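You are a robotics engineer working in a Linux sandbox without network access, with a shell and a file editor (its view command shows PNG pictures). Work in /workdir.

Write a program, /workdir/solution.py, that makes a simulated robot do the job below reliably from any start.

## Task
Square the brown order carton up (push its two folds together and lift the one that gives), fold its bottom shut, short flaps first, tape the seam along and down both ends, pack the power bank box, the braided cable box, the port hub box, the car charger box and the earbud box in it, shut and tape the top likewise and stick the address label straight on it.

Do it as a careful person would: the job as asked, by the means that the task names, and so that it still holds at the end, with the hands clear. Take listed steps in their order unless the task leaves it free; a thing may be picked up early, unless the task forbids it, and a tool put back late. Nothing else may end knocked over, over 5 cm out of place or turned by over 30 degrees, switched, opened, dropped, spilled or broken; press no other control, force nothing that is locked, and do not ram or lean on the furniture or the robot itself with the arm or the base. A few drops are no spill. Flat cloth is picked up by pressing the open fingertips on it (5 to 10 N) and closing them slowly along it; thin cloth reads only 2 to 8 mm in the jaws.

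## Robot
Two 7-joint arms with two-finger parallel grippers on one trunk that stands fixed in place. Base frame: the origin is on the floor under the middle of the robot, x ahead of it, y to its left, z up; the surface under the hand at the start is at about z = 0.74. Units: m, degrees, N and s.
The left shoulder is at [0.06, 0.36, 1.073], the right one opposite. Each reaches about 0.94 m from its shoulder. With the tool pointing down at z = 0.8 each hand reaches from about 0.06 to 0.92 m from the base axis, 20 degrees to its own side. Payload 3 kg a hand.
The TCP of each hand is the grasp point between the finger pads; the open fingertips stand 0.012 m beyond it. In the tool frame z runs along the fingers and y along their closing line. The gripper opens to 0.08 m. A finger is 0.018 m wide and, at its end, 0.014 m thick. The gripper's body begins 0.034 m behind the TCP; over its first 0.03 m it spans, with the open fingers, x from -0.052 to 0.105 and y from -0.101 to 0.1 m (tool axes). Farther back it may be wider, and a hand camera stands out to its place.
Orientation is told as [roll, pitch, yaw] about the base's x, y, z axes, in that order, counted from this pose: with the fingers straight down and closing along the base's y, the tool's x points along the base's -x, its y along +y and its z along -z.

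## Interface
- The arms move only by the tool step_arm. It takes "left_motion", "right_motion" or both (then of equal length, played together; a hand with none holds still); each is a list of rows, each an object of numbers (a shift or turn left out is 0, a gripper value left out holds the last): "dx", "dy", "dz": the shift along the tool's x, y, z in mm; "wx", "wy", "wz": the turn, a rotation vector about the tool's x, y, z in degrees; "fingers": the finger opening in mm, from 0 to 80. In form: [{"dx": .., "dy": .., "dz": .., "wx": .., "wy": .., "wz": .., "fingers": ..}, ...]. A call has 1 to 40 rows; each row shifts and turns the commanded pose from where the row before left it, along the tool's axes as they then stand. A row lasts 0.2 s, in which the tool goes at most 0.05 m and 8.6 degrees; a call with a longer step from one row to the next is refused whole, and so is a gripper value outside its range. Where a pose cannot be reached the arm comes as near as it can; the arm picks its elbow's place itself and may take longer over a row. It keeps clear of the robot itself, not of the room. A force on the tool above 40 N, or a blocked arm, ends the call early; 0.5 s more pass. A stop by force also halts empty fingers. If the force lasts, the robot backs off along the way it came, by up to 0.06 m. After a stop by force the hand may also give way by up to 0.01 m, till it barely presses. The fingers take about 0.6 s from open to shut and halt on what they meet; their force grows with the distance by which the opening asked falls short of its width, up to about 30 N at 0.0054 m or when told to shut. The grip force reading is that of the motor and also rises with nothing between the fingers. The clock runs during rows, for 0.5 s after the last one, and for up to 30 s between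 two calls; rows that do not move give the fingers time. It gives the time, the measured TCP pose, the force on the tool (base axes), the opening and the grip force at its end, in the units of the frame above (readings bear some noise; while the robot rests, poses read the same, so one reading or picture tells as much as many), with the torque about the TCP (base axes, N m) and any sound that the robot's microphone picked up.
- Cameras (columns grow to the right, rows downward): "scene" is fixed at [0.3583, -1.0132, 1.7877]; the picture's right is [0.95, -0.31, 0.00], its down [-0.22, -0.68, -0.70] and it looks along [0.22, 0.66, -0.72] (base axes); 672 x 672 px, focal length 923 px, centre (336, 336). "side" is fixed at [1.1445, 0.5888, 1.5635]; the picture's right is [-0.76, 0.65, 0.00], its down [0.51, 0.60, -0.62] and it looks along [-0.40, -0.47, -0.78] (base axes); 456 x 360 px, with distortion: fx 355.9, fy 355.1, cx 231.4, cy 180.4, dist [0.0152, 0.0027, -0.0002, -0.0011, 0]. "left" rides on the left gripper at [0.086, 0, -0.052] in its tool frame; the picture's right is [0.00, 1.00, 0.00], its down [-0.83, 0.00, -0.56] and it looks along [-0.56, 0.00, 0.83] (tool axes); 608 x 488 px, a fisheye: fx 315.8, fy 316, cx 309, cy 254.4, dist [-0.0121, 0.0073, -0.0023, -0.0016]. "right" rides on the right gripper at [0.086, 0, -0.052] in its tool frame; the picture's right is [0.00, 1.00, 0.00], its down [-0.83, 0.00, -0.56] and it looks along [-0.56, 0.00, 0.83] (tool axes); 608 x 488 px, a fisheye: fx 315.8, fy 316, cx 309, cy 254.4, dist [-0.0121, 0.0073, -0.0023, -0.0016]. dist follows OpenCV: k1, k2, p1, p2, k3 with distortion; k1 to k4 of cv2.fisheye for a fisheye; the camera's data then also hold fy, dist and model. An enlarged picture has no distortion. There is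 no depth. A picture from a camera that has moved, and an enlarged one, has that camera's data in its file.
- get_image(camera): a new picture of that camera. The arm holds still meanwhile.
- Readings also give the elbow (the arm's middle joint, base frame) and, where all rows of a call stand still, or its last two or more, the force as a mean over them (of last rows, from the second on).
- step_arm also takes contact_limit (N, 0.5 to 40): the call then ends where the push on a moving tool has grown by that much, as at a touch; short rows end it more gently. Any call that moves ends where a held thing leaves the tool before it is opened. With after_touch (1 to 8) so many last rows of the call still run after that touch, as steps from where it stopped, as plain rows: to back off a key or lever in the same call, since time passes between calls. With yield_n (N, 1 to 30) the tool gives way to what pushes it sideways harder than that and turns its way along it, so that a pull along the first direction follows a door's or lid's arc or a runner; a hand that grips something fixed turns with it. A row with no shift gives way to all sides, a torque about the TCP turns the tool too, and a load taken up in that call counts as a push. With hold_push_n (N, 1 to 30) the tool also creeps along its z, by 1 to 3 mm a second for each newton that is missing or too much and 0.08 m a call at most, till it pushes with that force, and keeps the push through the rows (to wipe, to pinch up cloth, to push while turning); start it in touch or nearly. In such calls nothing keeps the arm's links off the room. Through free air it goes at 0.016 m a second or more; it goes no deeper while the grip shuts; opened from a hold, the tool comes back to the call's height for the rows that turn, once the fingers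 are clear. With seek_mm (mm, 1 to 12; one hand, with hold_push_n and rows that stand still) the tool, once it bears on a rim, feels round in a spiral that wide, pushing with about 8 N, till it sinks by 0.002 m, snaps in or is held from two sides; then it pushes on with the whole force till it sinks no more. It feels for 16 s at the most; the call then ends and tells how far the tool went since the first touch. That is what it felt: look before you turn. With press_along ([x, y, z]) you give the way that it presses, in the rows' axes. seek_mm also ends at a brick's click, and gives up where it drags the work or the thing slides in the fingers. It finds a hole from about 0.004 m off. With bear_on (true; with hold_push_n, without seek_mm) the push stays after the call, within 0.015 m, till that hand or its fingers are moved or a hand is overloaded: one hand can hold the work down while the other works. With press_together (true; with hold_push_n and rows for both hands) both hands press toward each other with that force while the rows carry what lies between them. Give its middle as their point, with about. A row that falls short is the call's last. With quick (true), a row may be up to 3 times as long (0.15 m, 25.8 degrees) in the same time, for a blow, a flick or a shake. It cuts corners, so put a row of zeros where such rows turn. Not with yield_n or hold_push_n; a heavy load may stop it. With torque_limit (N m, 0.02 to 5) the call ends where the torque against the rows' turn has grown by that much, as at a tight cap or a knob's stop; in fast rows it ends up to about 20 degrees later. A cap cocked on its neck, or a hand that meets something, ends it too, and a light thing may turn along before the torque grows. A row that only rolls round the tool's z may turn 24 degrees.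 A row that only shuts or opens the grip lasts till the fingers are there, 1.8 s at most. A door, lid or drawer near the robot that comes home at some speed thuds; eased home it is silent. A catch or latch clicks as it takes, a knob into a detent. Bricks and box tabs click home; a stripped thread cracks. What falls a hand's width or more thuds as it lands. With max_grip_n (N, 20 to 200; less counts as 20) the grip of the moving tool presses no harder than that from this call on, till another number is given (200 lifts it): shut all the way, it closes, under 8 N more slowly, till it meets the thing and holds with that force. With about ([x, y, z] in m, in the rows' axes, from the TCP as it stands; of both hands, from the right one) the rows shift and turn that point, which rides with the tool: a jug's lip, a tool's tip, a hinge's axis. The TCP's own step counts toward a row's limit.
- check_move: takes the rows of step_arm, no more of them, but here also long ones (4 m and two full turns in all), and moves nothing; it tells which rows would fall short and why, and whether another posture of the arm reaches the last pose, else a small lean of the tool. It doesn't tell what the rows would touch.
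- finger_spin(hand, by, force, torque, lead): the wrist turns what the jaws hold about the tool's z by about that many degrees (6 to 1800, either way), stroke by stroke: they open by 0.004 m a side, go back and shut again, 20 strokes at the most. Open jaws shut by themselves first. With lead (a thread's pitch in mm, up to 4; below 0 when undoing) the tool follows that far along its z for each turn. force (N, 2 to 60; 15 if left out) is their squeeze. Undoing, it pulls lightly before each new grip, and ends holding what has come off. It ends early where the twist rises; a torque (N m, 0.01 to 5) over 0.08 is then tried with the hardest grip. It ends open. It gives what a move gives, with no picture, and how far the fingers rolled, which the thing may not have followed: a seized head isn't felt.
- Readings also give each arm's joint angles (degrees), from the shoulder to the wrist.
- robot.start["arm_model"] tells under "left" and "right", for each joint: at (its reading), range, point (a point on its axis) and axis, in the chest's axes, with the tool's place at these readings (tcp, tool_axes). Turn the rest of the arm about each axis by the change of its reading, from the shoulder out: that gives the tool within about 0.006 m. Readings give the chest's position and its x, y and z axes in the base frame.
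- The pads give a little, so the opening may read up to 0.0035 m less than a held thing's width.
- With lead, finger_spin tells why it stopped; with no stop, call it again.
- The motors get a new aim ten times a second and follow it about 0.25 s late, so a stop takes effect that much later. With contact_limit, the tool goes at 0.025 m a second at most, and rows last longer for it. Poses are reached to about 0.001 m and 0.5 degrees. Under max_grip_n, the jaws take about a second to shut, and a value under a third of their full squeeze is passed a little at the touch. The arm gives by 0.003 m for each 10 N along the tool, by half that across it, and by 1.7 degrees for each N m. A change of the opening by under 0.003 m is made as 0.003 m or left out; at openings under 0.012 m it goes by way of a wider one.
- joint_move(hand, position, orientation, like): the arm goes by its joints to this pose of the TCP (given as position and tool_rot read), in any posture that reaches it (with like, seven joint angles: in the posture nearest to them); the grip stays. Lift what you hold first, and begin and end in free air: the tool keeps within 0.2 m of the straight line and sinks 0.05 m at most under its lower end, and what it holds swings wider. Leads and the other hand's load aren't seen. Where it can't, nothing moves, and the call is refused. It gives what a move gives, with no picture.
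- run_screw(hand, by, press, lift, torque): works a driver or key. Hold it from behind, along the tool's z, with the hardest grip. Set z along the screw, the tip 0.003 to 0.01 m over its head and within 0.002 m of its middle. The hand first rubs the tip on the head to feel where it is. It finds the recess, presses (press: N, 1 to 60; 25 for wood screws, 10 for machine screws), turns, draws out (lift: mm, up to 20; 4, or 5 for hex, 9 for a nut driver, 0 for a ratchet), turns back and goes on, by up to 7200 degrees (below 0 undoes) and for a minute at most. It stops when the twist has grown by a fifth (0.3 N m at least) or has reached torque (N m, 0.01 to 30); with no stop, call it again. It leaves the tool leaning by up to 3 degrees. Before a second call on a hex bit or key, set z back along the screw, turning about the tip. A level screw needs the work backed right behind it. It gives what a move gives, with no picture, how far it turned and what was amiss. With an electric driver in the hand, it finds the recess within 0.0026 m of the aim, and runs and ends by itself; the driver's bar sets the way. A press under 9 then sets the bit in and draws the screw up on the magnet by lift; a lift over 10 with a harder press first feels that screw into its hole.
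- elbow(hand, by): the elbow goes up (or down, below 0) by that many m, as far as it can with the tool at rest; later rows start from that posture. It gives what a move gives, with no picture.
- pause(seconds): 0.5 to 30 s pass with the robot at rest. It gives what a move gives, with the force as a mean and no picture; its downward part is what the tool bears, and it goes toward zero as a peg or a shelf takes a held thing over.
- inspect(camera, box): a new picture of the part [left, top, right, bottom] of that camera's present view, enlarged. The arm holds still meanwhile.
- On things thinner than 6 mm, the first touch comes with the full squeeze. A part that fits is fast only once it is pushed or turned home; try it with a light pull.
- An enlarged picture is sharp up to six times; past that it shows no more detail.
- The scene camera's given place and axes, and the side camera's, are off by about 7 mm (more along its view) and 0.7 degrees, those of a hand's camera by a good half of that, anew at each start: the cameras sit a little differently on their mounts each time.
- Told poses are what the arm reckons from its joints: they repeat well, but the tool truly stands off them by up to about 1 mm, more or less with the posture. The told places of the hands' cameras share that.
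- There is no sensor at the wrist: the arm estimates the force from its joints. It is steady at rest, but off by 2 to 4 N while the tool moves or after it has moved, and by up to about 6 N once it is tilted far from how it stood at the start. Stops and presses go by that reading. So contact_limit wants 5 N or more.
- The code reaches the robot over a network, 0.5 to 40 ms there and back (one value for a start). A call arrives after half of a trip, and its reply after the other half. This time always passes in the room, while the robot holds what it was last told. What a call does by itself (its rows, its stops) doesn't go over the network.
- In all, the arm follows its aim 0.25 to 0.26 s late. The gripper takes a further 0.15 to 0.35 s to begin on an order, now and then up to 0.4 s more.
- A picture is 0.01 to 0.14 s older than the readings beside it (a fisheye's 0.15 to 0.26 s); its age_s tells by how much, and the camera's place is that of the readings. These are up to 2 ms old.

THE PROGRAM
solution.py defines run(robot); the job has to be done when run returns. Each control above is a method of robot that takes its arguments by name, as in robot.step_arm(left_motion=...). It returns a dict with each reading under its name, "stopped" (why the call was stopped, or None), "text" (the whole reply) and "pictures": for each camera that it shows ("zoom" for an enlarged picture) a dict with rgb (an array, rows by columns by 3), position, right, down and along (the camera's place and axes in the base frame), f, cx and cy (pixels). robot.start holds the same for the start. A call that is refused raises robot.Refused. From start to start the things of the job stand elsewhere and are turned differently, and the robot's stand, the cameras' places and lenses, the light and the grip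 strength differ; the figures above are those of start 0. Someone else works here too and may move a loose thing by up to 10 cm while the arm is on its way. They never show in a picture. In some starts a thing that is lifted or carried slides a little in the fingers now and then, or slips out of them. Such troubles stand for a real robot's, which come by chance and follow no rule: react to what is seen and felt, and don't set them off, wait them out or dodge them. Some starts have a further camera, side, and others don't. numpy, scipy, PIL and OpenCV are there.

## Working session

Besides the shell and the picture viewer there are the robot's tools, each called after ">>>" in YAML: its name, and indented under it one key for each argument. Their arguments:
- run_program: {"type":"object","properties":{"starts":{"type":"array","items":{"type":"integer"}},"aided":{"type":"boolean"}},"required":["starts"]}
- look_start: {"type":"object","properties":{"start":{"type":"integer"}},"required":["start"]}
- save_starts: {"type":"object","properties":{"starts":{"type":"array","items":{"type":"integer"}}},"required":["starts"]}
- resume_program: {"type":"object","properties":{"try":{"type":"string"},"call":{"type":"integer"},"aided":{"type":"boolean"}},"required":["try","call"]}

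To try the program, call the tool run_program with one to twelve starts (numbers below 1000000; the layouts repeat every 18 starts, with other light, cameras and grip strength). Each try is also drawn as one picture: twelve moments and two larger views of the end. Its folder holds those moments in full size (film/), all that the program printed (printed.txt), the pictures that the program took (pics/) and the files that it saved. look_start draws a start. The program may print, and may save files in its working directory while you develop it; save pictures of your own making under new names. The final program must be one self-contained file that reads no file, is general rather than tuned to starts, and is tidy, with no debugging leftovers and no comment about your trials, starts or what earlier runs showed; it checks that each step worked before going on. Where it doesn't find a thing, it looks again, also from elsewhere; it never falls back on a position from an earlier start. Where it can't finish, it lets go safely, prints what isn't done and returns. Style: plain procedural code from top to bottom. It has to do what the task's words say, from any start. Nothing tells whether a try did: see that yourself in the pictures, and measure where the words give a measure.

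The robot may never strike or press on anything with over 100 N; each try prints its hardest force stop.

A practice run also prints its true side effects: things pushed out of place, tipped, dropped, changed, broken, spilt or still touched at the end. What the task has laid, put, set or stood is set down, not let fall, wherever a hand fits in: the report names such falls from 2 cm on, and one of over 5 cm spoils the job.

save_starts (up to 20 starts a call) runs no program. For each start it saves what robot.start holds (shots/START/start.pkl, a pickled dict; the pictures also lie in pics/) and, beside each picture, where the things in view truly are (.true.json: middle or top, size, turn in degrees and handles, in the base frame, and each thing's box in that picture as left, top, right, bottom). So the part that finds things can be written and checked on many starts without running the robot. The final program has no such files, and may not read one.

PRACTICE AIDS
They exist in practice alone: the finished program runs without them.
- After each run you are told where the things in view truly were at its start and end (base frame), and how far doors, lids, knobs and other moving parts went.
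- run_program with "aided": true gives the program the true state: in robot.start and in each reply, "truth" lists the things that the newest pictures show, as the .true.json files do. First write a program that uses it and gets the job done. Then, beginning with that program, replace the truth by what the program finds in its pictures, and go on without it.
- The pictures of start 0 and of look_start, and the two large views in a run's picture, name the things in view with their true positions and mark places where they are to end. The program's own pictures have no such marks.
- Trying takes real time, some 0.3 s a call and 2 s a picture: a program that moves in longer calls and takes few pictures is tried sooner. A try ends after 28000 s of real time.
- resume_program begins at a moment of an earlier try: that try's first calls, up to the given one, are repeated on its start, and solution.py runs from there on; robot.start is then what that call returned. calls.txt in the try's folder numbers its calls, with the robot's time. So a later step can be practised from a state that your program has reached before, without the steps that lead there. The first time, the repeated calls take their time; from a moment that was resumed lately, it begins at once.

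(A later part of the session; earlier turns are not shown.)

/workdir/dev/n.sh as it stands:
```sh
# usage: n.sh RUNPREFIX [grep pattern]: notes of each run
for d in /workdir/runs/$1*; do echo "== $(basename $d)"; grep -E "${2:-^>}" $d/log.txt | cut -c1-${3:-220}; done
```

```bash
cd /workdir; sh dev/n.sh 085_start0 '^>|!' 190; grep -B6 -A3 -m1 '!\[' runs/085_start2/log.txt | cut -c1-330;  grep -B3 -m1 '!\[' runs/085_start3/log.txt | cut -c1-330
```

```text
== 085_start0
> 9 lying [  0.671   0.095 -81.842] -1.9 err [-5.5 -4.   0.2] [0.71, 0.72] lW=2
> 25 mounts 0.88 [ 1.3  5.6 -8.9 -0.2  0.2 -0.4] [-1.2  3.1  9.6 -0.4 -0.2 -0.4] [-0.2 -0.5  0.1]
> 29 gun [ 0.639 -0.442 92.887] err [ 0.4  0.8 -0.1] [0.86, 0.41, 0.69, 0.52]
> 34 lying [  0.676   0.099 -81.857] 1.9 err [-0.4  0.   0.1] [0.98, 0.44, 0.98, 0.98] lW=2
> 48 lying [  0.676   0.113 -82.279] 2.0 err [-1.2  1.2  0.7] [0.96, 0.96] lW=2
> 52 hover 0.7987 [ 0.001 -0.    -0.197]
> 65 lying [  0.691   0.012 -81.914] 47.8 err [-0.3  0.9  0.1] [0.38, 0.88, 0.89, 0.88] lW=48
> 81 see [  0.672  -0.044 -30.141] err [ 1.5  0.2 -0.1] 90 [-0. -1.  1. -1.] [0.88] lW=89
> 90 see [  0.672  -0.042 -30.194] err [ 1.3 -0.  -0.2] 90 [  0. -38.   1. -38.] [0.85, 0.84] bB=-39 fB=-39 lW=89
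> 100 see [  0.673  -0.042 -30.943] err [ 2.9 -0.2  0.1] 89 [ 69. -37.  57. -38.] [0.8, 0.71] bB=-39 fB=-39 lB=62 lW=88 rB=59
> 114 see [  0.673  -0.039 -31.216] err [ 2.2 -0.5 -0.2] 89 [90. 51. 90. 52.] [0.9, 0.58] bB=52 fB=53 lB=89 lW=88 rB=89
> 128 label [ 0.818 -0.424 29.974] err [ 1.2  0.9 -0. ] [1.0, 0.38, 0.5, 0.5]
> 131 gun [ 0.639 -0.442 92.887] err [ 0.7  0.8 -0.1] [0.85, 0.41, 0.68, 0.52]
> 134 gun [ 0.64  -0.442 94.015] err [1.  1.6 1. ] [0.96, 0.54, 0.53, 0.51]
> 139 handle [ 1.303 -1.46 ] [0.66, 0.66] 30 ([0.619, -0.4, 0.769], 0)
> 144 handle [ 0.495 -4.25 ] [0.46, 0.46] 30 ([0.717, -0.29, 1.127], 79)
> 144 slid -0.0008 -2.7897
#148 roll:984 t283 L(-4,4,19)w79.0 R(5,-4,-8)w24.6 [ 0.9   -0.188  1.031] q[14, 51, -14, 77, 140, 68, 83] bB=90 fB=90 lB=90 lW=88 rB=90 !['heard: rip']
#149 roll:984 t286 L(-4,4,19)w79.0 R(0,0,-7)w22.1 [ 0.898 -0.185  1.071] q[14, 46, -13, 78, 138, 63, 91] bB=90 fB=90 lB=90 lW=88 rB=90 !['heard: rip, rip']
#161 roll:984 t302 L(-2,2,18)w79.0 R(0,-2,0)w21.8 [ 0.774 -0.109  1.122] q[23, 27, -16, 104, 137, 77, 44] bB=90 fB=90 lB=90 lW=88 rB=90 !['heard: rip']
#167 roll:984 t316 L(-3,2,16)w79.4 R(0,-0,-1)w21.8 [0.539 0.032 1.127] q[35, 3, -5, 136, 145, 73, 4] bB=90 bT=2 fB=90 lB=90 lW=88 rB=90 !['heard: rip, rip, rip, rip, rip']
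#174 press:189 t331 L(-0,1,16)w79.4 R(-4,3,-7)w21.8 [0.396 0.117 0.981] q[48, 11, -2, 142, 147, 70, -68] bB=90 bT=2 fB=90 lB=90 lW=88 rB=90 !['heard: rip']
#177 roll:984 t336 L(5,-2,14)w79.4 R(-9,5,-4)w21.8 [0.4   0.118 0.942] q[47, 18, -2, 141, 147, 75, -70] bB=90 bT=2 fB=90 lB=90 lW=88 rB=90 !['heard: rip, rip']
#184 roll:984 t344 L(5,-2,14)w79.4 R(-6,2,-4)w22.4 [0.469 0.076 1.038] q[38, 9, -1, 141, 146, 79, -27] bB=90 bT=2 fB=90 lB=90 lW=88 rB=90 !['heard: snap']
> 197 gun [ 0.641 -0.443 93.752] err [ 0.5  0.5 -0.2] [0.87, 0.52, 0.46, 0.41]
> 200 gun [ 0.641 -0.442 94.853] err [0.5 1.7 0.9] [0.94, 0.53, 0.53, 0.5]
> 205 see [  0.676  -0.038 -30.369] err [ 3.   0.5 -0.4] 89 [87. 87. 86. 89.] [0.86, 0.83] bB=90 fB=90 fT=1 lB=90 lW=88 rB=90
> 217 see [0.656 0.03  0.269] err [-2.2  0.6  0.3] 92 [ 1. -1.  1. -1.] [0.98] bT=1 fT=1
> 226 see [0.656 0.029 0.728] err [-1.2  1.4  0.7] 92 [  1. -36.   1. -41.] [0.96, 0.82] bT=-38 fT=-38
> 235 see [0.67  0.029 0.803] err [-0.9  0.6  0.8] 91 [-13. -35. -42. -39.] [0.94, 0.94] bT=-38 fT=-38 lT=-14 rT=-40
> 238 bank [ 0.847  0.296 -2.156] err [-0.4  0.  -0.2] [1.0, 0.43, 0.25, 0.36]
> 241 bank [ 0.846  0.295 -1.086] err [-0.5 -1.1  0.9] [1.0, 0.35, 0.33, 0.47]
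#243 take_box:1191 t461 L(0,0,1)w75.8 [0.846 0.295 0.789] q[-13, 62, 25, 72, -36, 36, -157] bB=90 bT=-38 fB=90 fT=-38 lB=90 lT=-14 lW=88 !["stopped in row 8 (left hand): the force on the too
> 243 FAILED the fingers landed on something
> 253 area yellow 0.0
> 258 see [0.67  0.029 0.716] err [-0.8  0.8  0.7] 92 [-13. -37. -42. -40.] [0.97] bT=-38 fT=-38 lT=-14 rT=-40
> 261 bank [ 0.803  0.217 -5.885] err [-0.4 -0.5  0.1] [1.0, 0.45, 0.09, 0.42]
> 275 bank [ 0.803  0.248 -6.526] err [-0.2 -0.1  0.5] [1.0, 0.44, 0.22]
> 278 bank [ 0.802  0.247 -6.209] err [-0.6 -0.9  0.8] [1.0, 0.42, 0.38, 0.25]
#285 lay_box:1212 t520 L(0,-2,-3)w57.9 [0.646 0.019 0.777] q[15, 53, 22, 84, -36, 59, -35] bB=90 bT=-38 fB=90 lB=90 lW=88 rB=90 !["stopped in row 5 (left hand): the force on the tool changed
> 285 gap 0.0052
> 302 area yellow 0.0062
> 307 see [ 0.644  0.029 -9.006] err [-0.6  0.9 -0. ] 92 [-13. -38. -41. -39.] [0.99] bT=-38 fT=-37 lT=-14 rT=-39
> 310 cable [  0.845   0.41  -22.985] err [ 0.2 -0.2  0. ] [1.0, 0.38, 0.53]
> 313 cable [  0.844   0.409 -22.87 ] err [-0.6 -0.8  0.1] [1.0, 0.44, 0.38]
#319 lay_box:1211 t573 L(-1,-3,-0)w48.6 [0.667 0.016 0.797] q[16, 52, 21, 81, -36, 59, -46] bB=90 fB=90 fT=-37 lB=90 lT=-14 lW=88 rB=90 !["stopped in row 9 (left hand): the force on the tool
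> 319 gap 0.0318
#325 push_box:1224 t580 L(-1,-1,2)w6.7 [0.62  0.023 0.793] q[15, 46, 21, 94, -36, 53, -42] bB=90 fB=90 fT=-37 lB=90 lW=88 rB=90 !['stops so far: 1, the hardest at 42 N', 'stopped in row 4 (l
> 325 FAILED a move fell short (stopped in row 4 (left hand): the force on the tool passed its limit at 42 N (the readings are from after the stop); the commanded pose is now the measured on
#326 back_off:236 t582 L(1,-1,1)w21.1 [0.62  0.023 0.793] q[15, 46, 21, 94, -36, 53, -42] R(-0,-0,-1)w80.0 [ 0.62  -0.28   1.161] q[1, 0, 2, 106, 15, 73, -74] bB=90 fB=90 fT=-37 lB=90 lW=88 
#327 back_off:242 t583 L(-1,-1,-1)w21.1 [0.62  0.024 0.832] q[14, 42, 22, 95, -34, 56, -43] bB=90 bT=-37 fB=90 fT=-37 lB=90 rB=90 !['stops so far: 1, the hardest at 42 N']
#328 back_off:242 t586 L(1,-0,-1)w21.1 [0.62  0.023 1.059] q[12, 25, 27, 87, -24, 78, -53] bT=-37 fT=-37 lT=-14 lW=88 rB=90 rT=-39 !['stops so far: 1, the hardest at 42 N']
#329 back_off:242 t587 R(1,0,1)w80.0 [ 0.62 -0.28  1.2 ] q[1, 0, 2, 100, 15, 79, -73] bT=-37 fT=-37 lT=-14 lW=88 rB=90 rT=-39 !['stops so far: 1, the hardest at 42 N']
#330 back_off:242 t588 R(-1,-0,1)w80.0 [ 0.62 -0.28  1.16] q[1, 0, 2, 106, 15, 73, -74] bT=-37 fT=-37 lT=-14 lW=88 rB=90 rT=-39 !['stops so far: 1, the hardest at 42 N']
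#331 go_home:221 t591 L(1,-0,-1)w80.0 [0.62  0.279 1.159] q[-13, 0, 17, 106, 15, 73, -74] R(-0,-1,1)w80.0 [ 0.62 -0.28  1.16] q[1, 0, 2, 106, 15, 73, -74] bT=-37 fT=-37 lT=-14 rT=-39 !['stop
#332 in_carton:1255 t594 L(-1,-1,-2)w80.0 [0.64  0.011 1.029] q[9, 26, 26, 90, -12, 65, -60] bT=-37 fB=90 fT=-37 lT=-14 lW=88 rT=-39 !['stops so far: 1, the hardest at 42 N']
#333 look:255 t594 bT=-37 fB=90 fT=-37 lT=-14 lW=88 rT=-39 !['stops so far: 1, the hardest at 42 N']
> 334 area green 0.0047
#335 go_home:221 t597 L(1,-0,-2)w80.0 [0.62  0.279 1.159] q[-13, 0, 16, 106, 15, 73, -74] R(0,0,0)w80.0 [ 0.62 -0.28  1.16] q[1, 0, 2, 106, 15, 73, -74] bT=-37 fT=-37 lT=-14 rT=-39 !['stops 
#336 look:255 t598 bT=-37 fT=-37 lT=-14 rT=-39 !['stops so far: 1, the hardest at 42 N']
> 338 see [ 0.647  0.028 -8.859] err [-0.5  1.1  0.1] 92 [-13. -39. -41. -38.] [0.99] bT=-37 fT=-37 lT=-14 rT=-39
#339 search:407 t600 R(0,-0,1)w80.0 [ 0.72  -0.36   1.081] q[0, 11, 0, 106, 0, 47, -90] bT=-37 fT=-37 lT=-14 rT=-39 !['stops so far: 1, the hardest at 42 N']
#340 look:255 t601 bT=-37 fT=-37 lT=-14 rT=-39 !['stops so far: 1, the hardest at 42 N']
> 341 hub [  0.827  -0.249 -10.598] err [ 0.2 -0.2  0.4] [0.47, 1.0, 0.44, 0.44]
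#342 drag_box:1163 t603 R(0,-1,-0)w0.0 [ 0.76 -0.25  0.99] q[9, 22, 0, 108, -9, 24, -73] bT=-37 fB=90 fT=-37 lT=-14 lW=88 !['stops so far: 1, the hardest at 42 N']
#343 drag:565 t604 R(0,1,0)w0.0 [ 0.837 -0.25   0.795] q[8, 55, 0, 84, -10, 15, -72] fB=90 fT=-37 lB=90 lT=-14 lW=88 !['stops so far: 1, the hardest at 42 N']
#344 press:189 t605 R(0,1,1)w0.0 [ 0.836 -0.25   0.792] q[8, 55, 0, 84, -10, 15, -72] fB=90 fT=-37 lB=90 lT=-14 lW=88 !['stops so far: 1, the hardest at 42 N']
#345 press:189 t606 R(0,0,1)w0.0 [ 0.836 -0.25   0.79 ] q[8, 55, 0, 84, -10, 15, -72] fB=90 fT=-37 lB=90 lT=-14 lW=88 !['stops so far: 1, the hardest at 42 N']
#346 press:189 t606 R(0,-1,1)w0.0 [ 0.836 -0.25   0.788] q[8, 56, 0, 83, -10, 15, -72] fB=90 fT=-37 lB=90 lT=-14 lW=88 !['stops so far: 1, the hardest at 42 N']
#347 press:189 t607 R(0,-0,1)w0.0 [ 0.836 -0.25   0.786] q[8, 56, 0, 83, -10, 15, -72] fB=90 fT=-37 lB=90 lT=-14 lW=88 !['stops so far: 1, the hardest at 42 N']
#348 press:189 t608 R(0,-1,3)w0.0 [ 0.836 -0.25   0.784] q[8, 56, 0, 83, -10, 15, -72] fB=90 fT=-37 lB=90 lT=-14 lW=88 !['stops so far: 1, the hardest at 42 N']
#349 press:189 t609 R(-0,-2,4)w0.0 [ 0.836 -0.25   0.784] q[8, 56, 0, 83, -10, 15, -72] fB=90 fT=-37 lB=90 lT=-14 lW=88 !['stops so far: 1, the hardest at 42 N']
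#350 press:189 t609 R(-1,-2,6)w0.0 [ 0.836 -0.25   0.784] q[8, 56, 0, 83, -10, 15, -72] fB=90 fT=-37 lB=90 lT=-14 lW=88 !['stops so far: 1, the hardest at 42 N']
#351 press:189 t610 R(-2,-2,8)w0.0 [ 0.836 -0.25   0.784] q[8, 56, 0, 83, -10, 15, -72] fB=90 fT=-37 lB=90 lT=-14 lW=88 !['stops so far: 1, the hardest at 42 N']
#352 drag:567 t612 R(-1,-1,7)w0.0 [ 0.87  -0.196  0.784] q[12, 64, -1, 67, -10, 23, -69] bT=-37 fB=90 fT=-31 lB=90 lT=-14 lW=88 !['stops so far: 1, the hardest at 42 N']
#353 drag:568 t614 R(2,-0,-0)w0.0 [ 0.869 -0.195  0.849] q[11, 56, 0, 72, -10, 27, -70] bT=-37 fB=90 fT=-31 lB=90 lT=-14 lW=88 !['stops so far: 1, the hardest at 42 N']
#354 search:407 t616 R(1,-0,-0)w79.7 [ 0.72  -0.358  1.079] q[-2, 11, 2, 106, 0, 46, -89] bT=-37 fT=-31 lT=-14 rT=-39 !['stops so far: 1, the hardest at 42 N']
#355 look:255 t618 bT=-37 fT=-31 lT=-14 rT=-39 !['stops so far: 1, the hardest at 42 N']
> 356 hub [ 0.858 -0.197 -9.071] err [-0.7 -0.2  0.9] [0.47, 1.0, 0.44, 0.59]
#357 close_in:417 t621 R(0,1,-1)w79.7 [ 0.827 -0.192  0.874] q[3, 50, 12, 76, -22, 41, -144] fB=90 fT=-31 lB=90 lT=-14 lW=88 !['stops so far: 1, the hardest at 42 N']
#358 look:255 t622 fB=90 fT=-31 lB=90 lT=-14 lW=88 !['stops so far: 1, the hardest at 42 N']
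> 359 hub [ 0.861 -0.197 -9.502] err [2.4 0.3 0.5] [1.0, 0.31, 0.28, 0.38]
#360 take_box:1189 t625 R(1,-1,0)w69.8 [ 0.861 -0.196  0.808] q[5, 64, 11, 59, -22, 43, -146] bT=-37 fB=90 fT=-31 lB=90 lT=-14 lW=88 !['stops so far: 1, the hardest at 42 N']
#361 take_box:1191 t627 R(2,0,2)w69.8 [ 0.862 -0.198  0.758] q[5, 71, 11, 54, -22, 41, -147] fB=90 fT=-30 lB=90 lT=-14 lW=88 !['stops so far: 1, the hardest at 42 N']
#362 grip:628 t629 R(1,-0,-1)w50.9 [ 0.862 -0.197  0.759] q[5, 71, 11, 55, -23, 41, -146] fB=90 fT=-30 lB=90 lT=-14 lW=88 !['stops so far: 1, the hardest at 42 N']
#363 take_box:1195 t632 R(-1,1,-1)w50.9 [ 0.78  -0.247  0.99 ] q[-3, 30, 15, 93, -18, 43, -150] bT=-37 fB=90 fT=-30 lT=-14 lW=88 !['stops so far: 1, the hardest at 42 N']
#364 lay_box:1209 t636 R(-0,-0,1)w50.9 [0.672 0.033 0.83 ] q[32, 56, 4, 66, -15, 69, -39] bB=90 bT=-37 fB=90 fT=-30 lB=90 lT=-14 lW=88 !['stops so far: 1, the hardest at 42 N']
#365 lay_box:1211 t638 R(0,0,2)w50.9 [0.672 0.033 0.818] q[32, 57, 4, 65, -15, 68, -38] bB=90 fB=90 fT=-30 lB=90 lT=-14 lW=88 rB=90 !['stops so far: 1, the hardest at 42 N', "stopped in row 
> 365 gap 0.0532
#366 lay_box:1214 t639 R(0,-0,2)w63.7 [0.672 0.032 0.817] q[32, 57, 4, 65, -15, 68, -38] bB=90 fB=90 fT=-30 lB=90 lT=-14 lW=88 rB=90 !['stops so far: 1, the hardest at 42 N']
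#367 lay_box:1215 t640 bB=90 fB=90 fT=-30 lB=90 lT=-14 lW=88 rB=90 !['stops so far: 1, the hardest at 42 N']
#368 lay_box:1216 t641 R(-0,0,1)w63.7 [0.672 0.032 0.852] q[32, 54, 4, 66, -15, 71, -39] bB=90 bT=-37 fB=90 fT=-30 lB=90 lT=-14 lW=88 !['stops so far: 1, the hardest at 42 N']
#369 push_box:1222 t642 R(2,-1,5)w14.7 [0.627 0.044 0.821] q[33, 49, 5, 79, -15, 62, -35] bB=90 bT=-37 fB=90 fT=-30 lB=90 rB=90 !['stops so far: 2, the hardest at 42 N', 'stopped in row 2 (r
> 369 FAILED a move fell short (stopped in row 2 (right hand): the force on the tool passed its limit at 40 N (the readings are from after the stop); the commanded pose is now the measured o
#370 back_off:236 t644 L(-0,-2,-2)w80.0 [0.62  0.28  1.159] q[-13, 0, 16, 106, 15, 73, -74] R(1,0,2)w28.8 [0.627 0.044 0.821] q[33, 49, 5, 79, -15, 62, -35] bB=90 bT=-37 fB=90 fT=-30 lB=90 r
#371 back_off:242 t645 L(0,0,-2)w80.0 [0.619 0.281 1.2  ] q[-13, 0, 16, 101, 15, 78, -73] bB=90 bT=-37 fB=90 fT=-30 lB=90 rB=90 !['stops so far: 2, the hardest at 42 N']
#372 back_off:242 t646 L(2,0,-1)w80.0 [0.619 0.281 1.159] q[-12, 0, 16, 106, 15, 73, -74] bB=90 bT=-37 fB=90 fT=-30 lB=90 rB=90 !['stops so far: 2, the hardest at 42 N']
#373 back_off:242 t647 R(-0,-1,0)w28.8 [0.627 0.044 0.86 ] q[33, 46, 6, 79, -15, 65, -35] bB=90 bT=-37 fB=90 fT=-30 rB=90 rT=-39 !['stops so far: 2, the hardest at 42 N']
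#374 back_off:242 t650 R(-0,-0,2)w28.8 [0.628 0.045 1.059] q[33, 36, 7, 66, -13, 87, -39] bT=-37 fT=-30 lT=-14 lW=88 rB=90 rT=-39 !['stops so far: 2, the hardest at 42 N']
#375 go_home:221 t652 L(0,0,-1)w80.0 [0.62  0.281 1.16 ] q[-12, 0, 16, 106, 15, 73, -74] R(0,2,-0)w80.0 [ 0.62  -0.279  1.159] q[5, 0, -2, 106, 15, 73, -74] bT=-37 fT=-30 lT=-14 rT=-39 !['st
#376 in_carton:1255 t654 R(-0,-3,1)w80.0 [0.65  0.049 1.03 ] q[29, 33, 7, 77, -4, 70, -44] bB=90 bT=-37 fT=-30 lT=-14 lW=88 rT=-39 !['stops so far: 2, the hardest at 42 N']
#377 look:255 t655 bB=90 bT=-37 fT=-30 lT=-14 lW=88 rT=-39 !['stops so far: 2, the hardest at 42 N']
> 378 area white 0.0042
#379 go_home:221 t658 L(1,0,-2)w80.0 [0.619 0.281 1.161] q[-12, 0, 16, 106, 15, 73, -74] R(0,1,-1)w80.0 [ 0.62  -0.279  1.16 ] q[5, 0, -1, 106, 15, 73, -74] bT=-37 fT=-30 lT=-14 rT=-39 !['st
#380 look:255 t659 bT=-37 fT=-30 lT=-14 rT=-39 !['stops so far: 2, the hardest at 42 N']
> 382 see [ 0.649  0.041 -3.167] err [-1.5  0.6  0.8] 92 [-13. -37. -41. -36.] [0.95] bT=-37 fT=-30 lT=-14 rT=-39
#383 search:407 t660 L(-1,1,-1)w80.0 [0.72  0.361 1.081] q[-13, 11, 13, 106, -3, 47, -87] bB=90 bT=-37 fT=-30 lT=-14 lW=88 rT=-39 !['stops so far: 2, the hardest at 42 N']
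#384 look:255 t661 bB=90 bT=-37 fT=-30 lT=-14 lW=88 rT=-39 !['stops so far: 2, the hardest at 42 N']
> 385 charger [  0.639   0.379 -16.011] err [ 0.1 -2.5  2. ] [0.98]
#386 close_in:417 t665 L(0,2,0)w80.0 [0.609 0.387 0.881] q[-31, 16, 26, 137, -5, 14, -197] bB=90 bT=-37 fT=-30 lT=-14 rB=90 rT=-39 !['stops so far: 2, the hardest at 42 N']
#387 look:255 t666 bB=90 bT=-37 fT=-30 lT=-14 rB=90 rT=-39 !['stops so far: 2, the hardest at 42 N']
> 388 charger [  0.639   0.38  -17.353] err [-0.1 -0.7  0.6] [1.0]
#389 take_box:1189 t667 L(-0,1,-1)w63.0 [0.638 0.381 0.815] q[-25, 29, 19, 129, -17, 9, -189] bB=90 bT=-37 fT=-30 lB=90 rB=90 rT=-39 !['stops so far: 2, the hardest at 42 N']
#390 take_box:1191 t670 L(-1,1,1)w63.0 [0.64  0.38  0.766] q[-20, 36, 14, 126, -20, 4, -186] bB=90 bT=-37 fT=-30 lB=90 lW=88 rB=90 !['stops so far: 2, the hardest at 42 N']
#391 grip:628 t672 L(0,1,0)w43.8 [0.639 0.38  0.766] q[-20, 36, 14, 126, -20, 4, -186] bB=90 bT=-37 fT=-30 lB=90 lW=88 rB=90 !['stops so far: 2, the hardest at 42 N']
#392 take_box:1195 t673 L(1,1,-2)w0.0 [0.639 0.396 0.856] q[-33, 24, 26, 130, -16, 14, -192] bB=90 bT=-37 fT=-30 lB=90 rB=90 rT=-39 !['stops so far: 2, the hardest at 42 N', 'stopped in row 
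> 392 FAILED a move fell short (stopped in row 5 (left hand): the held thing left the tool; the commanded pose is now the measured one)
#393 back_off:236 t674 L(0,0,-1)w14.1 [0.639 0.396 0.856] q[-33, 24, 26, 130, -16, 14, -192] R(1,-0,-1)w80.0 [ 0.62  -0.279  1.159] q[5, 0, -1, 106, 15, 73, -74] bB=90 bT=-37 fT=-30 lB=90 rB
< truncated lines 120-167 >
..., -37] bB=90 bT=-38 fB=90 fT=-30 rB=90 rT=-39 !['stops so far: 2, the hardest at 42 N']
#443 lay_box:1211 t747 L(-0,1,5)w54.7 [0.639 0.03  0.851] q[4, 46, 35, 91, -43, 64, -37] bB=90 bT=-38 fB=90 fT=-30 lB=90 rB=90 !['stops so far: 3, the hardest at 42 N', 'stopped in row 3 (le
> 443 gap 0.0432
#444 lay_box:1214 t749 L(-0,-1,0)w67.8 [0.639 0.03  0.852] q[4, 46, 35, 91, -43, 63, -37] bB=90 bT=-38 fB=90 fT=-30 lB=90 rB=90 !['stops so far: 3, the hardest at 42 N']
#445 lay_box:1215 t750 bB=90 bT=-38 fB=90 fT=-30 lB=90 rB=90 !['stops so far: 3, the hardest at 42 N']
#446 lay_box:1216 t751 L(-0,1,-2)w67.8 [0.639 0.03  0.884] q[3, 43, 36, 91, -41, 66, -38] bB=90 bT=-38 fB=90 fT=-30 rB=90 rT=-39 !['stops so far: 3, the hardest at 42 N']
#447 put_box_in:1249 t752 L(1,-1,-2)w67.8 [0.648 0.033 0.988] q[3, 36, 38, 85, -34, 77, -43] bB=90 bT=-38 fT=-30 lT=-14 lW=88 rT=-39 !['stops so far: 3, the hardest at 42 N']
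#448 in_carton:1255 t753 L(0,-1,-1)w79.7 [0.647 0.022 1.028] q[-5, 32, 44, 89, -24, 68, -49] bB=90 bT=-38 fT=-30 lT=-14 lW=88 rT=-39 !['stops so far: 3, the hardest at 42 N']
#449 look:255 t754 bB=90 bT=-38 fT=-30 lT=-14 lW=88 rT=-39 !['stops so far: 3, the hardest at 42 N']
> 450 area blue 0.0069
#451 go_home:221 t756 L(2,-0,-2)w79.7 [0.618 0.28  1.158] q[-42, -1, 45, 107, 16, 73, -74] R(1,-0,1)w80.0 [ 0.62  -0.28   1.161] q[5, 0, -1, 106, 15, 73, -74] bT=-38 fT=-30 lT=-14 rT=-39 !['
#452 go_home:228 t758 L(2,1,-0)w79.7 [0.62  0.279 1.16 ] q[-42, 0, 45, 106, 16, 73, -74] bT=-38 fT=-30 lT=-14 rT=-39 !['stops so far: 3, the hardest at 42 N']
#453 look:255 t759 bT=-38 fT=-30 lT=-14 rT=-39 !['stops so far: 3, the hardest at 42 N']
> 455 see [ 0.654  0.02  -5.995] err [-1.1  1.7  1. ] 92 [-13. -39. -41. -32.] [0.97] bT=-38 fT=-30 lT=-14 rT=-39
#456 slide_carton:1287 t763 L(2,-1,-2)w79.7 [0.497 0.058 0.98 ] q[-23, 7, 59, 128, -8, 48, -55] R(-1,0,1)w80.0 [ 0.794 -0.034  0.981] q[15, 49, 7, 61, 16, 60, -70] bT=-38 fT=-30 lB=90 lT=-14
#457 slide_carton:1288 t765 L(-1,-0,-1)w79.7 [0.498 0.059 0.894] q[-17, 20, 51, 130, -25, 39, -43] R(-1,1,-1)w80.0 [ 0.794 -0.035  0.911] q[15, 53, 7, 64, 16, 54, -73] bT=-38 fT=-30 lB=90 lT
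#458 slide_carton:1289 t766 L(-0,-0,-1)w79.7 [0.524 0.055 0.91 ] q[-16, 22, 50, 124, -25, 43, -45] R(2,-0,1)w80.0 [ 0.78  -0.033  0.91 ] q[15, 50, 8, 70, 17, 51, -73] bT=-38 fT=-30 lB=90 lT=
#459 slide_carton:1290 t768 L(-1,1,1)w3.2 [0.524 0.055 0.911] q[-16, 22, 50, 124, -25, 43, -45] R(5,-2,2)w3.2 [ 0.781 -0.034  0.911] q[15, 50, 8, 69, 17, 51, -73] bT=-38 fT=-30 lB=90 lW=88 r
#460 slide_carton:1291 t771 L(1,2,-3)w3.2 [0.567 0.04  0.911] q[-14, 30, 50, 114, -31, 48, -66] R(2,-0,-2)w3.2 [ 0.766 -0.146  0.912] q[13, 37, 2, 93, 24, 36, -63] bT=-38 fT=-30 lB=90 lW=88 
#461 slide_carton:1292 t773 L(2,-1,-1)w59.8 [0.567 0.04  0.912] q[-14, 30, 50, 114, -31, 49, -66] R(2,1,-0)w30.1 [ 0.765 -0.145  0.912] q[13, 36, 2, 93, 24, 36, -63] bT=-38 fT=-30 lB=90 lT=-
#462 slide_carton:1293 t774 L(2,-0,-1)w59.8 [0.567 0.04  0.982] q[-20, 24, 57, 112, -25, 56, -70] R(1,1,-2)w30.1 [ 0.766 -0.145  0.983] q[13, 31, 1, 92, 21, 43, -59] bT=-38 fT=-30 lT=-6 lW=8
#463 go_home:221 t776 L(1,-1,-1)w79.7 [0.62  0.281 1.161] q[-51, 0, 54, 106, 16, 73, -74] R(-0,0,-0)w79.7 [ 0.619 -0.28   1.161] q[5, 0, -1, 106, 15, 73, -74] bT=-38 fT=-30 lT=-6 lW=88 rT=-1
#464 go_home:228 t778 L(1,-0,-1)w79.7 [0.62 0.28 1.16] q[-51, 0, 54, 106, 15, 73, -74] bT=-38 fT=-30 lT=-6 lW=88 rT=-12 !['stops so far: 3, the hardest at 42 N']
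#465 look:255 t779 bT=-38 fT=-30 lT=-6 lW=88 rT=-12 !['stops so far: 3, the hardest at 42 N']
> 467 see [  0.671  -0.045 -31.436] err [-0.2  2.4 -0.4] 93 [ -6. -40. -13. -29.] [0.91] bT=-38 fT=-30 lT=-6 lW=88 rT=-12
#468 crease_short:765 t783 L(0,-2,-1)w0.0 [0.526 0.059 0.95 ] q[-22, 18, 56, 124, -20, 47, 105] R(1,-1,-0)w0.0 [ 0.828 -0.124  0.95 ] q[20, 49, -3, 64, -1, 55, -40] bT=-38 fT=-30 lB=90 lT=-6
#469 crease_short:768 t790 L(0,3,4)w0.0 [0.604 0.015 0.853] q[-11, 39, 39, 119, -24, 10, 99] R(-2,-0,9)w0.0 [ 0.752 -0.076  0.851] q[17, 50, 3, 75, 6, 53, -42] bT=-38 lB=90 lT=93 lW=88 rB=90
#470 crease_short:769 t800 R(-1,-0,8)w0.0 bT=-38 lB=90 lT=95 lW=88 rB=90 rT=96 !['stops so far: 3, the hardest at 42 N']
#471 crease_short:770 t802 L(2,1,-0)w0.0 [0.587 0.025 0.941] q[-17, 26, 49, 119, -18, 31, 100] R(-0,0,-0)w0.0 [ 0.769 -0.088  0.94 ] q[19, 43, 1, 75, 2, 56, -39] bT=-38 fT=-30 lT=56 lW=88 rB
#472 crease_short:771 t804 L(1,-0,-1)w0.0 [ 0.648 -0.008  0.956] q[1, 38, 39, 89, -26, 61, 105] R(0,0,1)w0.0 [ 0.631 -0.302  0.965] q[8, 11, -2, 120, 0, 48, -53] bT=-38 fT=-30 lT=56 rB=90 rT
#473 go_home:221 t808 L(1,-1,-1)w80.0 [0.62  0.279 1.161] q[-79, 31, 98, 106, -17, 73, -50] R(-0,-1,1)w79.7 [ 0.62  -0.279  1.161] q[5, 0, -1, 106, 15, 73, -73] bT=-38 fT=-30 lT=56 lW=88 rT=
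#474 go_home:228 t811 L(1,-0,-1)w80.0 [0.62 0.28 1.16] q[-5, 0, 8, 106, 15, 73, -74] bT=-38 fT=-30 lT=56 lW=88 rT=57 !['stops so far: 3, the hardest at 42 N']
#475 look:255 t812 bT=-38 fT=-30 lT=56 lW=88 rT=57 !['stops so far: 3, the hardest at 42 N']
> 477 see [  0.669  -0.043 -31.506] err [-0.   1.7 -0.5] 93 [ 61. -39.  60. -30.] [0.88, 0.79] bT=-38 fT=-30 lT=56 lW=88 rT=57
#478 fold_long_fl:787 t817 L(1,1,-3)w80.0 [ 0.702 -0.046  0.926] q[23, 41, 4, 84, 45, 48, 60] R(-1,1,-1)w0.0 [ 0.576 -0.214  0.941] q[9, 5, 0, 140, 103, 42, -140] bB=90 bT=-38 fT=-30 lB=90 l
#479 fold_long_fl:788 t819 L(2,1,4)w80.0 [ 0.705 -0.046  0.905] q[23, 44, 4, 81, 44, 49, 61] R(1,1,-2)w0.0 [ 0.576 -0.215  0.907] q[8, 10, -1, 138, 106, 43, -145] bB=90 bT=-38 fT=-30 lB=90 l
> 479 FAILED a move fell short (stopped in row 7 (left hand): the force on the tool passed its limit at 54 N (the readings are from after the stop); the commanded pose is now the measured on
#480 back_off:236 t820 L(2,1,2)w80.0 [ 0.705 -0.046  0.906] q[23, 44, 4, 82, 45, 49, 61] R(0,1,-2)w14.1 [ 0.576 -0.215  0.907] q[8, 10, -1, 138, 106, 43, -145] bB=90 bT=-38 fT=-30 lB=90 lT=5
#481 back_off:242 t821 L(1,1,-4)w80.0 [ 0.703 -0.046  0.946] q[23, 40, 4, 82, 44, 51, 63] bB=90 bT=-38 fT=-30 lB=90 lT=56 lW=88 rT=57 !['stops so far: 4, the hardest at 54 N']
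#482 back_off:242 t823 L(1,-1,-1)w80.0 [ 0.703 -0.045  1.06 ] q[23, 33, 2, 78, 40, 60, 71] bT=-38 fB=90 fT=-30 lB=90 lT=56 lW=88 rT=57 !['stops so far: 4, the hardest at 54 N']
#483 back_off:242 t824 R(-1,1,-3)w14.1 [ 0.576 -0.214  0.946] q[8, 5, 0, 140, 102, 41, -138] bT=-38 fB=90 fT=-30 lT=56 lW=88 rT=57 !['stops so far: 4, the hardest at 54 N']
#484 back_off:242 t825 R(-1,1,-1)w14.1 [ 0.576 -0.215  1.06 ] q[8, -9, 0, 140, 86, 40, -118] bT=-38 fT=-30 lB=90 lT=56 lW=88 rT=57 !['stops so far: 4, the hardest at 54 N']
#485 go_home:221 t829 L(1,-1,-2)w80.0 [0.616 0.281 1.157] q[1, -1, 2, 108, 16, 71, -75] R(1,0,-0)w80.0 [ 0.62 -0.28  1.16] q[2, 0, 1, 106, 15, 73, -74] bT=-38 fT=-30 lT=56 lW=88 rT=57 !['sto
#486 go_home:221 t830 L(1,-0,-2)w80.0 [0.616 0.281 1.157] q[1, -1, 2, 108, 16, 71, -75] R(1,0,0)w80.0 [ 0.62 -0.28  1.16] q[2, 0, 1, 106, 15, 73, -74] bT=-38 fT=-30 lT=56 lW=88 rT=57 !['stop
#487 look:255 t831 bT=-38 fT=-30 lT=56 lW=88 rT=57 !['stops so far: 4, the hardest at 54 N']
> 489 see [  0.669  -0.044 -31.464] err [ 0.   1.4 -0.5] 92 [ 61. -39.  61. -29.] [0.64, 0.87] bT=-38 fT=-30 lT=56 lW=88 rT=57
#490 fold_long_fl:787 t836 L(2,1,-3)w80.0 [ 0.7   -0.046  0.924] q[22, 41, 5, 85, 45, 47, 59] R(0,1,-2)w0.0 [ 0.577 -0.215  0.94 ] q[5, 6, 2, 139, 102, 42, -139] bB=90 bT=-38 fT=-30 lB=90 lT
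#491 fold_long_fl:788 t838 L(2,3,3)w80.0 [ 0.704 -0.045  0.906] q[23, 44, 3, 82, 45, 50, 60] R(1,-1,-2)w0.0 [ 0.577 -0.215  0.907] q[5, 11, 2, 138, 106, 43, -145] bB=90 bT=-38 fT=-30 lB=90 l
> 491 FAILED a move fell short (stopped in row 7 (left hand): the force on the tool passed its limit at 53 N (the readings are from after the stop); the commanded pose is now the measured on
#492 back_off:236 t839 L(2,2,1)w80.0 [ 0.703 -0.045  0.906] q[23, 44, 3, 82, 46, 49, 60] R(1,-1,-2)w14.1 [ 0.577 -0.215  0.907] q[5, 10, 2, 138, 106, 43, -145] bB=90 bT=-38 fT=-30 lB=90 lT=5
#493 back_off:242 t840 L(2,0,-1)w80.0 [ 0.703 -0.045  0.945] q[23, 40, 3, 83, 44, 51, 62] bB=90 bT=-38 fT=-30 lB=90 lT=56 lW=88 rT=57 !['stops so far: 5, the hardest at 54 N']
#494 back_off:242 t842 L(1,-0,-2)w80.0 [ 0.702 -0.045  1.06 ] q[23, 33, 2, 79, 40, 60, 71] bT=-38 fB=90 fT=-30 lB=90 lT=56 lW=88 rT=57 !['stops so far: 5, the hardest at 54 N']
#495 back_off:242 t843 R(-0,-0,-0)w14.1 [ 0.577 -0.215  0.946] q[5, 5, 2, 140, 101, 41, -138] bT=-38 fB=90 fT=-30 lT=56 lW=88 rT=57 !['stops so far: 5, the hardest at 54 N']
#496 back_off:242 t844 R(0,2,-1)w14.1 [ 0.577 -0.215  1.059] q[5, -8, 2, 140, 87, 41, -118] bT=-38 fT=-30 lB=90 lT=56 lW=88 rT=57 !['stops so far: 5, the hardest at 54 N']
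#497 go_home:221 t848 L(2,0,-3)w80.0 [0.616 0.281 1.158] q[2, -1, 1, 108, 15, 72, -75] R(1,1,-0)w79.7 [ 0.62  -0.281  1.16 ] q[-1, 0, 4, 106, 15, 73, -74] bT=-38 fT=-30 lT=56 lW=88 rT=57 !['
#498 go_home:221 t849 L(2,0,-3)w80.0 [0.616 0.281 1.158] q[2, -1, 1, 108, 15, 72, -74] R(2,1,-1)w79.7 [ 0.62  -0.281  1.16 ] q[-1, 0, 4, 106, 15, 73, -74] bT=-38 fT=-30 lT=56 lW=88 rT=57 !['
#499 look:255 t850 bT=-38 fT=-30 lT=56 lW=88 rT=57 !['stops so far: 5, the hardest at 54 N']
> 501 see [  0.669  -0.043 -31.409] err [-0.1  1.6 -0.4] 93 [ 73. -39.  61. -29.] [0.65, 0.87] bT=-38 fT=-30 lT=56 lW=88 rT=57
#502 fold_long_fl:787 t855 L(2,0,-2)w80.0 [ 0.7   -0.045  0.924] q[24, 41, 3, 85, 47, 47, 59] R(0,1,-0)w0.0 [ 0.577 -0.215  0.941] q[3, 6, 5, 139, 102, 41, -139] bB=90 bT=-38 fT=-30 lB=90 lT
#503 fold_long_fl:788 t857 L(1,2,3)w80.0 [ 0.702 -0.045  0.906] q[24, 44, 3, 82, 46, 49, 60] R(-0,0,-1)w0.0 [ 0.577 -0.215  0.907] q[3, 10, 4, 138, 105, 42, -145] bB=90 bT=-38 fT=-30 lB=90 l
> 503 FAILED a move fell short (stopped in row 7 (left hand): the force on the tool passed its limit at 53 N (the readings are from after the stop); the commanded pose is now the measured on
#504 back_off:236 t858 L(1,1,1)w80.0 [ 0.702 -0.045  0.907] q[24, 43, 3, 83, 46, 49, 60] R(-0,-0,-1)w14.1 [ 0.576 -0.215  0.908] q[3, 10, 4, 138, 105, 42, -145] bB=90 bT=-38 fT=-30 lB=90 lT=
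#505 back_off:242 t859 L(1,0,-1)w80.0 [ 0.702 -0.045  0.945] q[24, 40, 2, 83, 45, 51, 62] bB=90 bT=-38 fT=-30 lB=90 lT=56 lW=88 rT=57 !['stops so far: 6, the hardest at 54 N']
#506 back_off:242 t861 L(1,1,-2)w80.0 [ 0.701 -0.044  1.058] q[24, 32, 1, 80, 41, 60, 70] bT=-38 fB=90 fT=-30 lB=90 lT=56 lW=88 rT=57 !['stops so far: 6, the hardest at 54 N']
#507 back_off:242 t862 R(2,2,-3)w14.1 [ 0.576 -0.215  0.947] q[3, 5, 5, 140, 101, 41, -138] bT=-38 fB=90 fT=-30 lT=56 lW=88 rT=57 !['stops so far: 6, the hardest at 54 N']
#508 back_off:242 t863 R(0,-1,-2)w14.1 [ 0.576 -0.215  1.06 ] q[3, -9, 5, 140, 86, 41, -117] bT=-38 fT=-30 lB=90 lT=56 lW=88 rT=57 !['stops so far: 6, the hardest at 54 N']
#509 go_home:221 t867 L(0,1,-2)w80.0 [0.616 0.281 1.156] q[2, -1, 0, 108, 15, 72, -75] R(-1,0,0)w80.0 [ 0.62 -0.28  1.16] q[-3, 0, 6, 106, 15, 73, -74] bT=-38 fT=-30 lT=56 lW=88 rT=57 !['sto
#510 go_home:221 t868 L(0,0,-1)w80.0 [0.616 0.28  1.156] q[2, -1, 0, 108, 15, 72, -74] R(-0,0,0)w80.0 [ 0.62 -0.28  1.16] q[-3, 0, 6, 106, 15, 73, -74] bT=-38 fT=-30 lT=56 lW=88 rT=57 !['sto
#511 look:255 t869 bT=-38 fT=-30 lT=56 lW=88 rT=57 !['stops so far: 6, the hardest at 54 N']
> 513 see [  0.669  -0.043 -31.423] err [ 0.1  1.9 -0.4] 93 [ 61. -39.  60. -29.] [0.64, 0.86] bT=-38 fT=-30 lT=56 lW=88 rT=57
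> 513 FAILED the flaps did not stay as they were bent
#514 back_off:236 t870 L(0,0,-1)w80.0 [0.616 0.28  1.156] q[2, -1, 0, 108, 15, 72, -74] R(-1,0,1)w80.0 [ 0.62 -0.28  1.16] q[-3, 0, 6, 106, 15, 73, -74] bT=-38 fT=-30 lT=56 lW=88 rT=57 !['st
#515 back_off:242 t871 L(1,-0,-3)w80.0 [0.616 0.281 1.196] q[2, -1, 0, 103, 15, 77, -73] bT=-38 fT=-30 lT=56 lW=88 rT=57 !['stops so far: 6, the hardest at 54 N']
#516 back_off:242 t872 L(0,-0,-1)w80.0 [0.616 0.281 1.156] q[2, -1, 0, 108, 15, 72, -74] bT=-38 fT=-30 lT=56 lW=88 rT=57 !['stops so far: 6, the hardest at 54 N']
#517 back_off:242 t873 R(0,1,-0)w80.0 [ 0.62  -0.28   1.201] q[-3, 0, 6, 101, 15, 78, -72] bT=-38 fT=-30 lT=56 rT=57 !['stops so far: 6, the hardest at 54 N']
#518 back_off:242 t874 R(0,1,0)w80.0 [ 0.619 -0.28   1.16 ] q[-3, 0, 6, 106, 15, 73, -74] bT=-38 fT=-30 lT=56 lW=88 rT=57 !['stops so far: 6, the hardest at 54 N']
#519 go_home:221 t875 L(-0,-1,-2)w80.0 [0.62 0.28 1.16] q[2, 0, 0, 107, 15, 72, -74] R(0,0,0)w80.0 [ 0.619 -0.28   1.16 ] q[-3, 0, 6, 106, 15, 73, -74] bT=-38 fT=-30 lT=56 lW=88 rT=57 !['sto
> 55 hover 0.7445 [ 0.    -0.001  0.02 ]
#56 open_tube:608 t56 L(1,-0,1)w60.1 [0.689 0.199 0.802] q[-6, 42, 21, 102, -23, 39, -53] R(-0,1,-0)w60.1 [ 0.742 -0.215  0.802] q[0, 47, 15, 90, -15, 44, -76] lW=2
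#57 open_tube:610 t58 L(-0,2,0)w60.1 [0.685 0.228 0.772] q[-7, 44, 20, 104, -24, 35, -55] R(-1,1,0)w60.1 [ 0.745 -0.242  0.772] q[-2, 50, 14, 89, -16, 41, -78] lW=2
#58 open_tube:611 t60 L(1,1,1)w60.1 [0.685 0.225 0.757] q[-6, 46, 19, 103, -25, 34, -54] R(-1,0,2)w60.1 [ 0.744 -0.239  0.757] q[-1, 52, 13, 88, -16, 40, -78] lW=2
#59 open_tube:613 t60 L(2,0,0)w60.1 [0.685 0.224 0.752] q[-6, 46, 19, 103, -25, 34, -54] R(-2,2,2)w60.1 [ 0.744 -0.238  0.753] q[-1, 52, 13, 88, -16, 40, -77] lW=2
#60 open_tube:615 t67 L(-0,5,1)w60.1 [0.687 0.22  0.753] q[-6, 47, 19, 102, -25, 34, -54] R(1,-6,3)w60.1 [ 0.739 -0.194  0.864] q[0, 41, 16, 90, -14, 50, -75] lW=41
#61 open_tube:620 t68 L(0,3,-1)w60.1 [0.689 0.204 0.753] q[-4, 47, 19, 101, -25, 35, -53] R(-1,-2,1)w60.1 [ 0.742 -0.212  0.864] q[-1, 41, 16, 90, -14, 49, -76] lW=40 !['stops so far: 1, the hardest at 40 N', 'stopped in row 3 (left hand): the force on the tool passed its limit at 40 N (the readings are from after the stop); the
> 61 FAILED a move fell short (stopped in row 3 (left hand): the force on the tool passed its limit at 40 N (the readings are from after the stop); the commanded pose is now the measured one)
#62 back_off:236 t69 L(0,3,-1)w74.2 [0.689 0.204 0.753] q[-4, 47, 19, 101, -25, 35, -53] R(-1,-2,1)w73.8 [ 0.741 -0.211  0.865] q[-1, 41, 16, 90, -14, 49, -76] lW=39 !['stops so far: 1, the hardest at 40 N']
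#63 back_off:242 t70 L(1,4,-1)w74.2 [0.689 0.204 0.791] q[-6, 43, 21, 102, -23, 38, -54] lW=46 !['stops so far: 1, the hardest at 40 N']
#41 open_tube:611 t42 L(0,-0,-1)w60.0 [0.69  0.227 0.756] q[5, 44, 6, 103, -8, 32, -70] R(0,-0,-0)w60.0 [ 0.708 -0.241  0.757] q[7, 46, 2, 99, -3, 34, -79] lW=2
#42 open_tube:613 t43 L(-0,0,0)w60.0 [0.691 0.226 0.753] q[5, 45, 6, 102, -8, 32, -70] R(1,-2,-2)w60.0 [ 0.709 -0.239  0.754] q[7, 46, 2, 98, -3, 34, -79] lW=2
#43 open_tube:615 t49 L(1,6,0)w60.0 [0.691 0.223 0.753] q[6, 45, 6, 102, -8, 32, -69] R(-1,-11,2)w60.0 [ 0.708 -0.195  0.864] q[10, 35, 4, 99, -4, 45, -75] lW=41
#44 open_tube:620 t50 L(-0,3,2)w60.0 [0.691 0.218 0.753] q[6, 45, 6, 102, -8, 33, -69] R(1,-5,-1)w60.0 [ 0.708 -0.202  0.865] q[11, 35, 3, 100, -2, 45, -77] lW=39 !['stops so far: 1, the hardest at 40 N', 'stopped in row 3 (left hand): the force on the tool passed its limit at 40 N (the readings are from after the stop); the com
```

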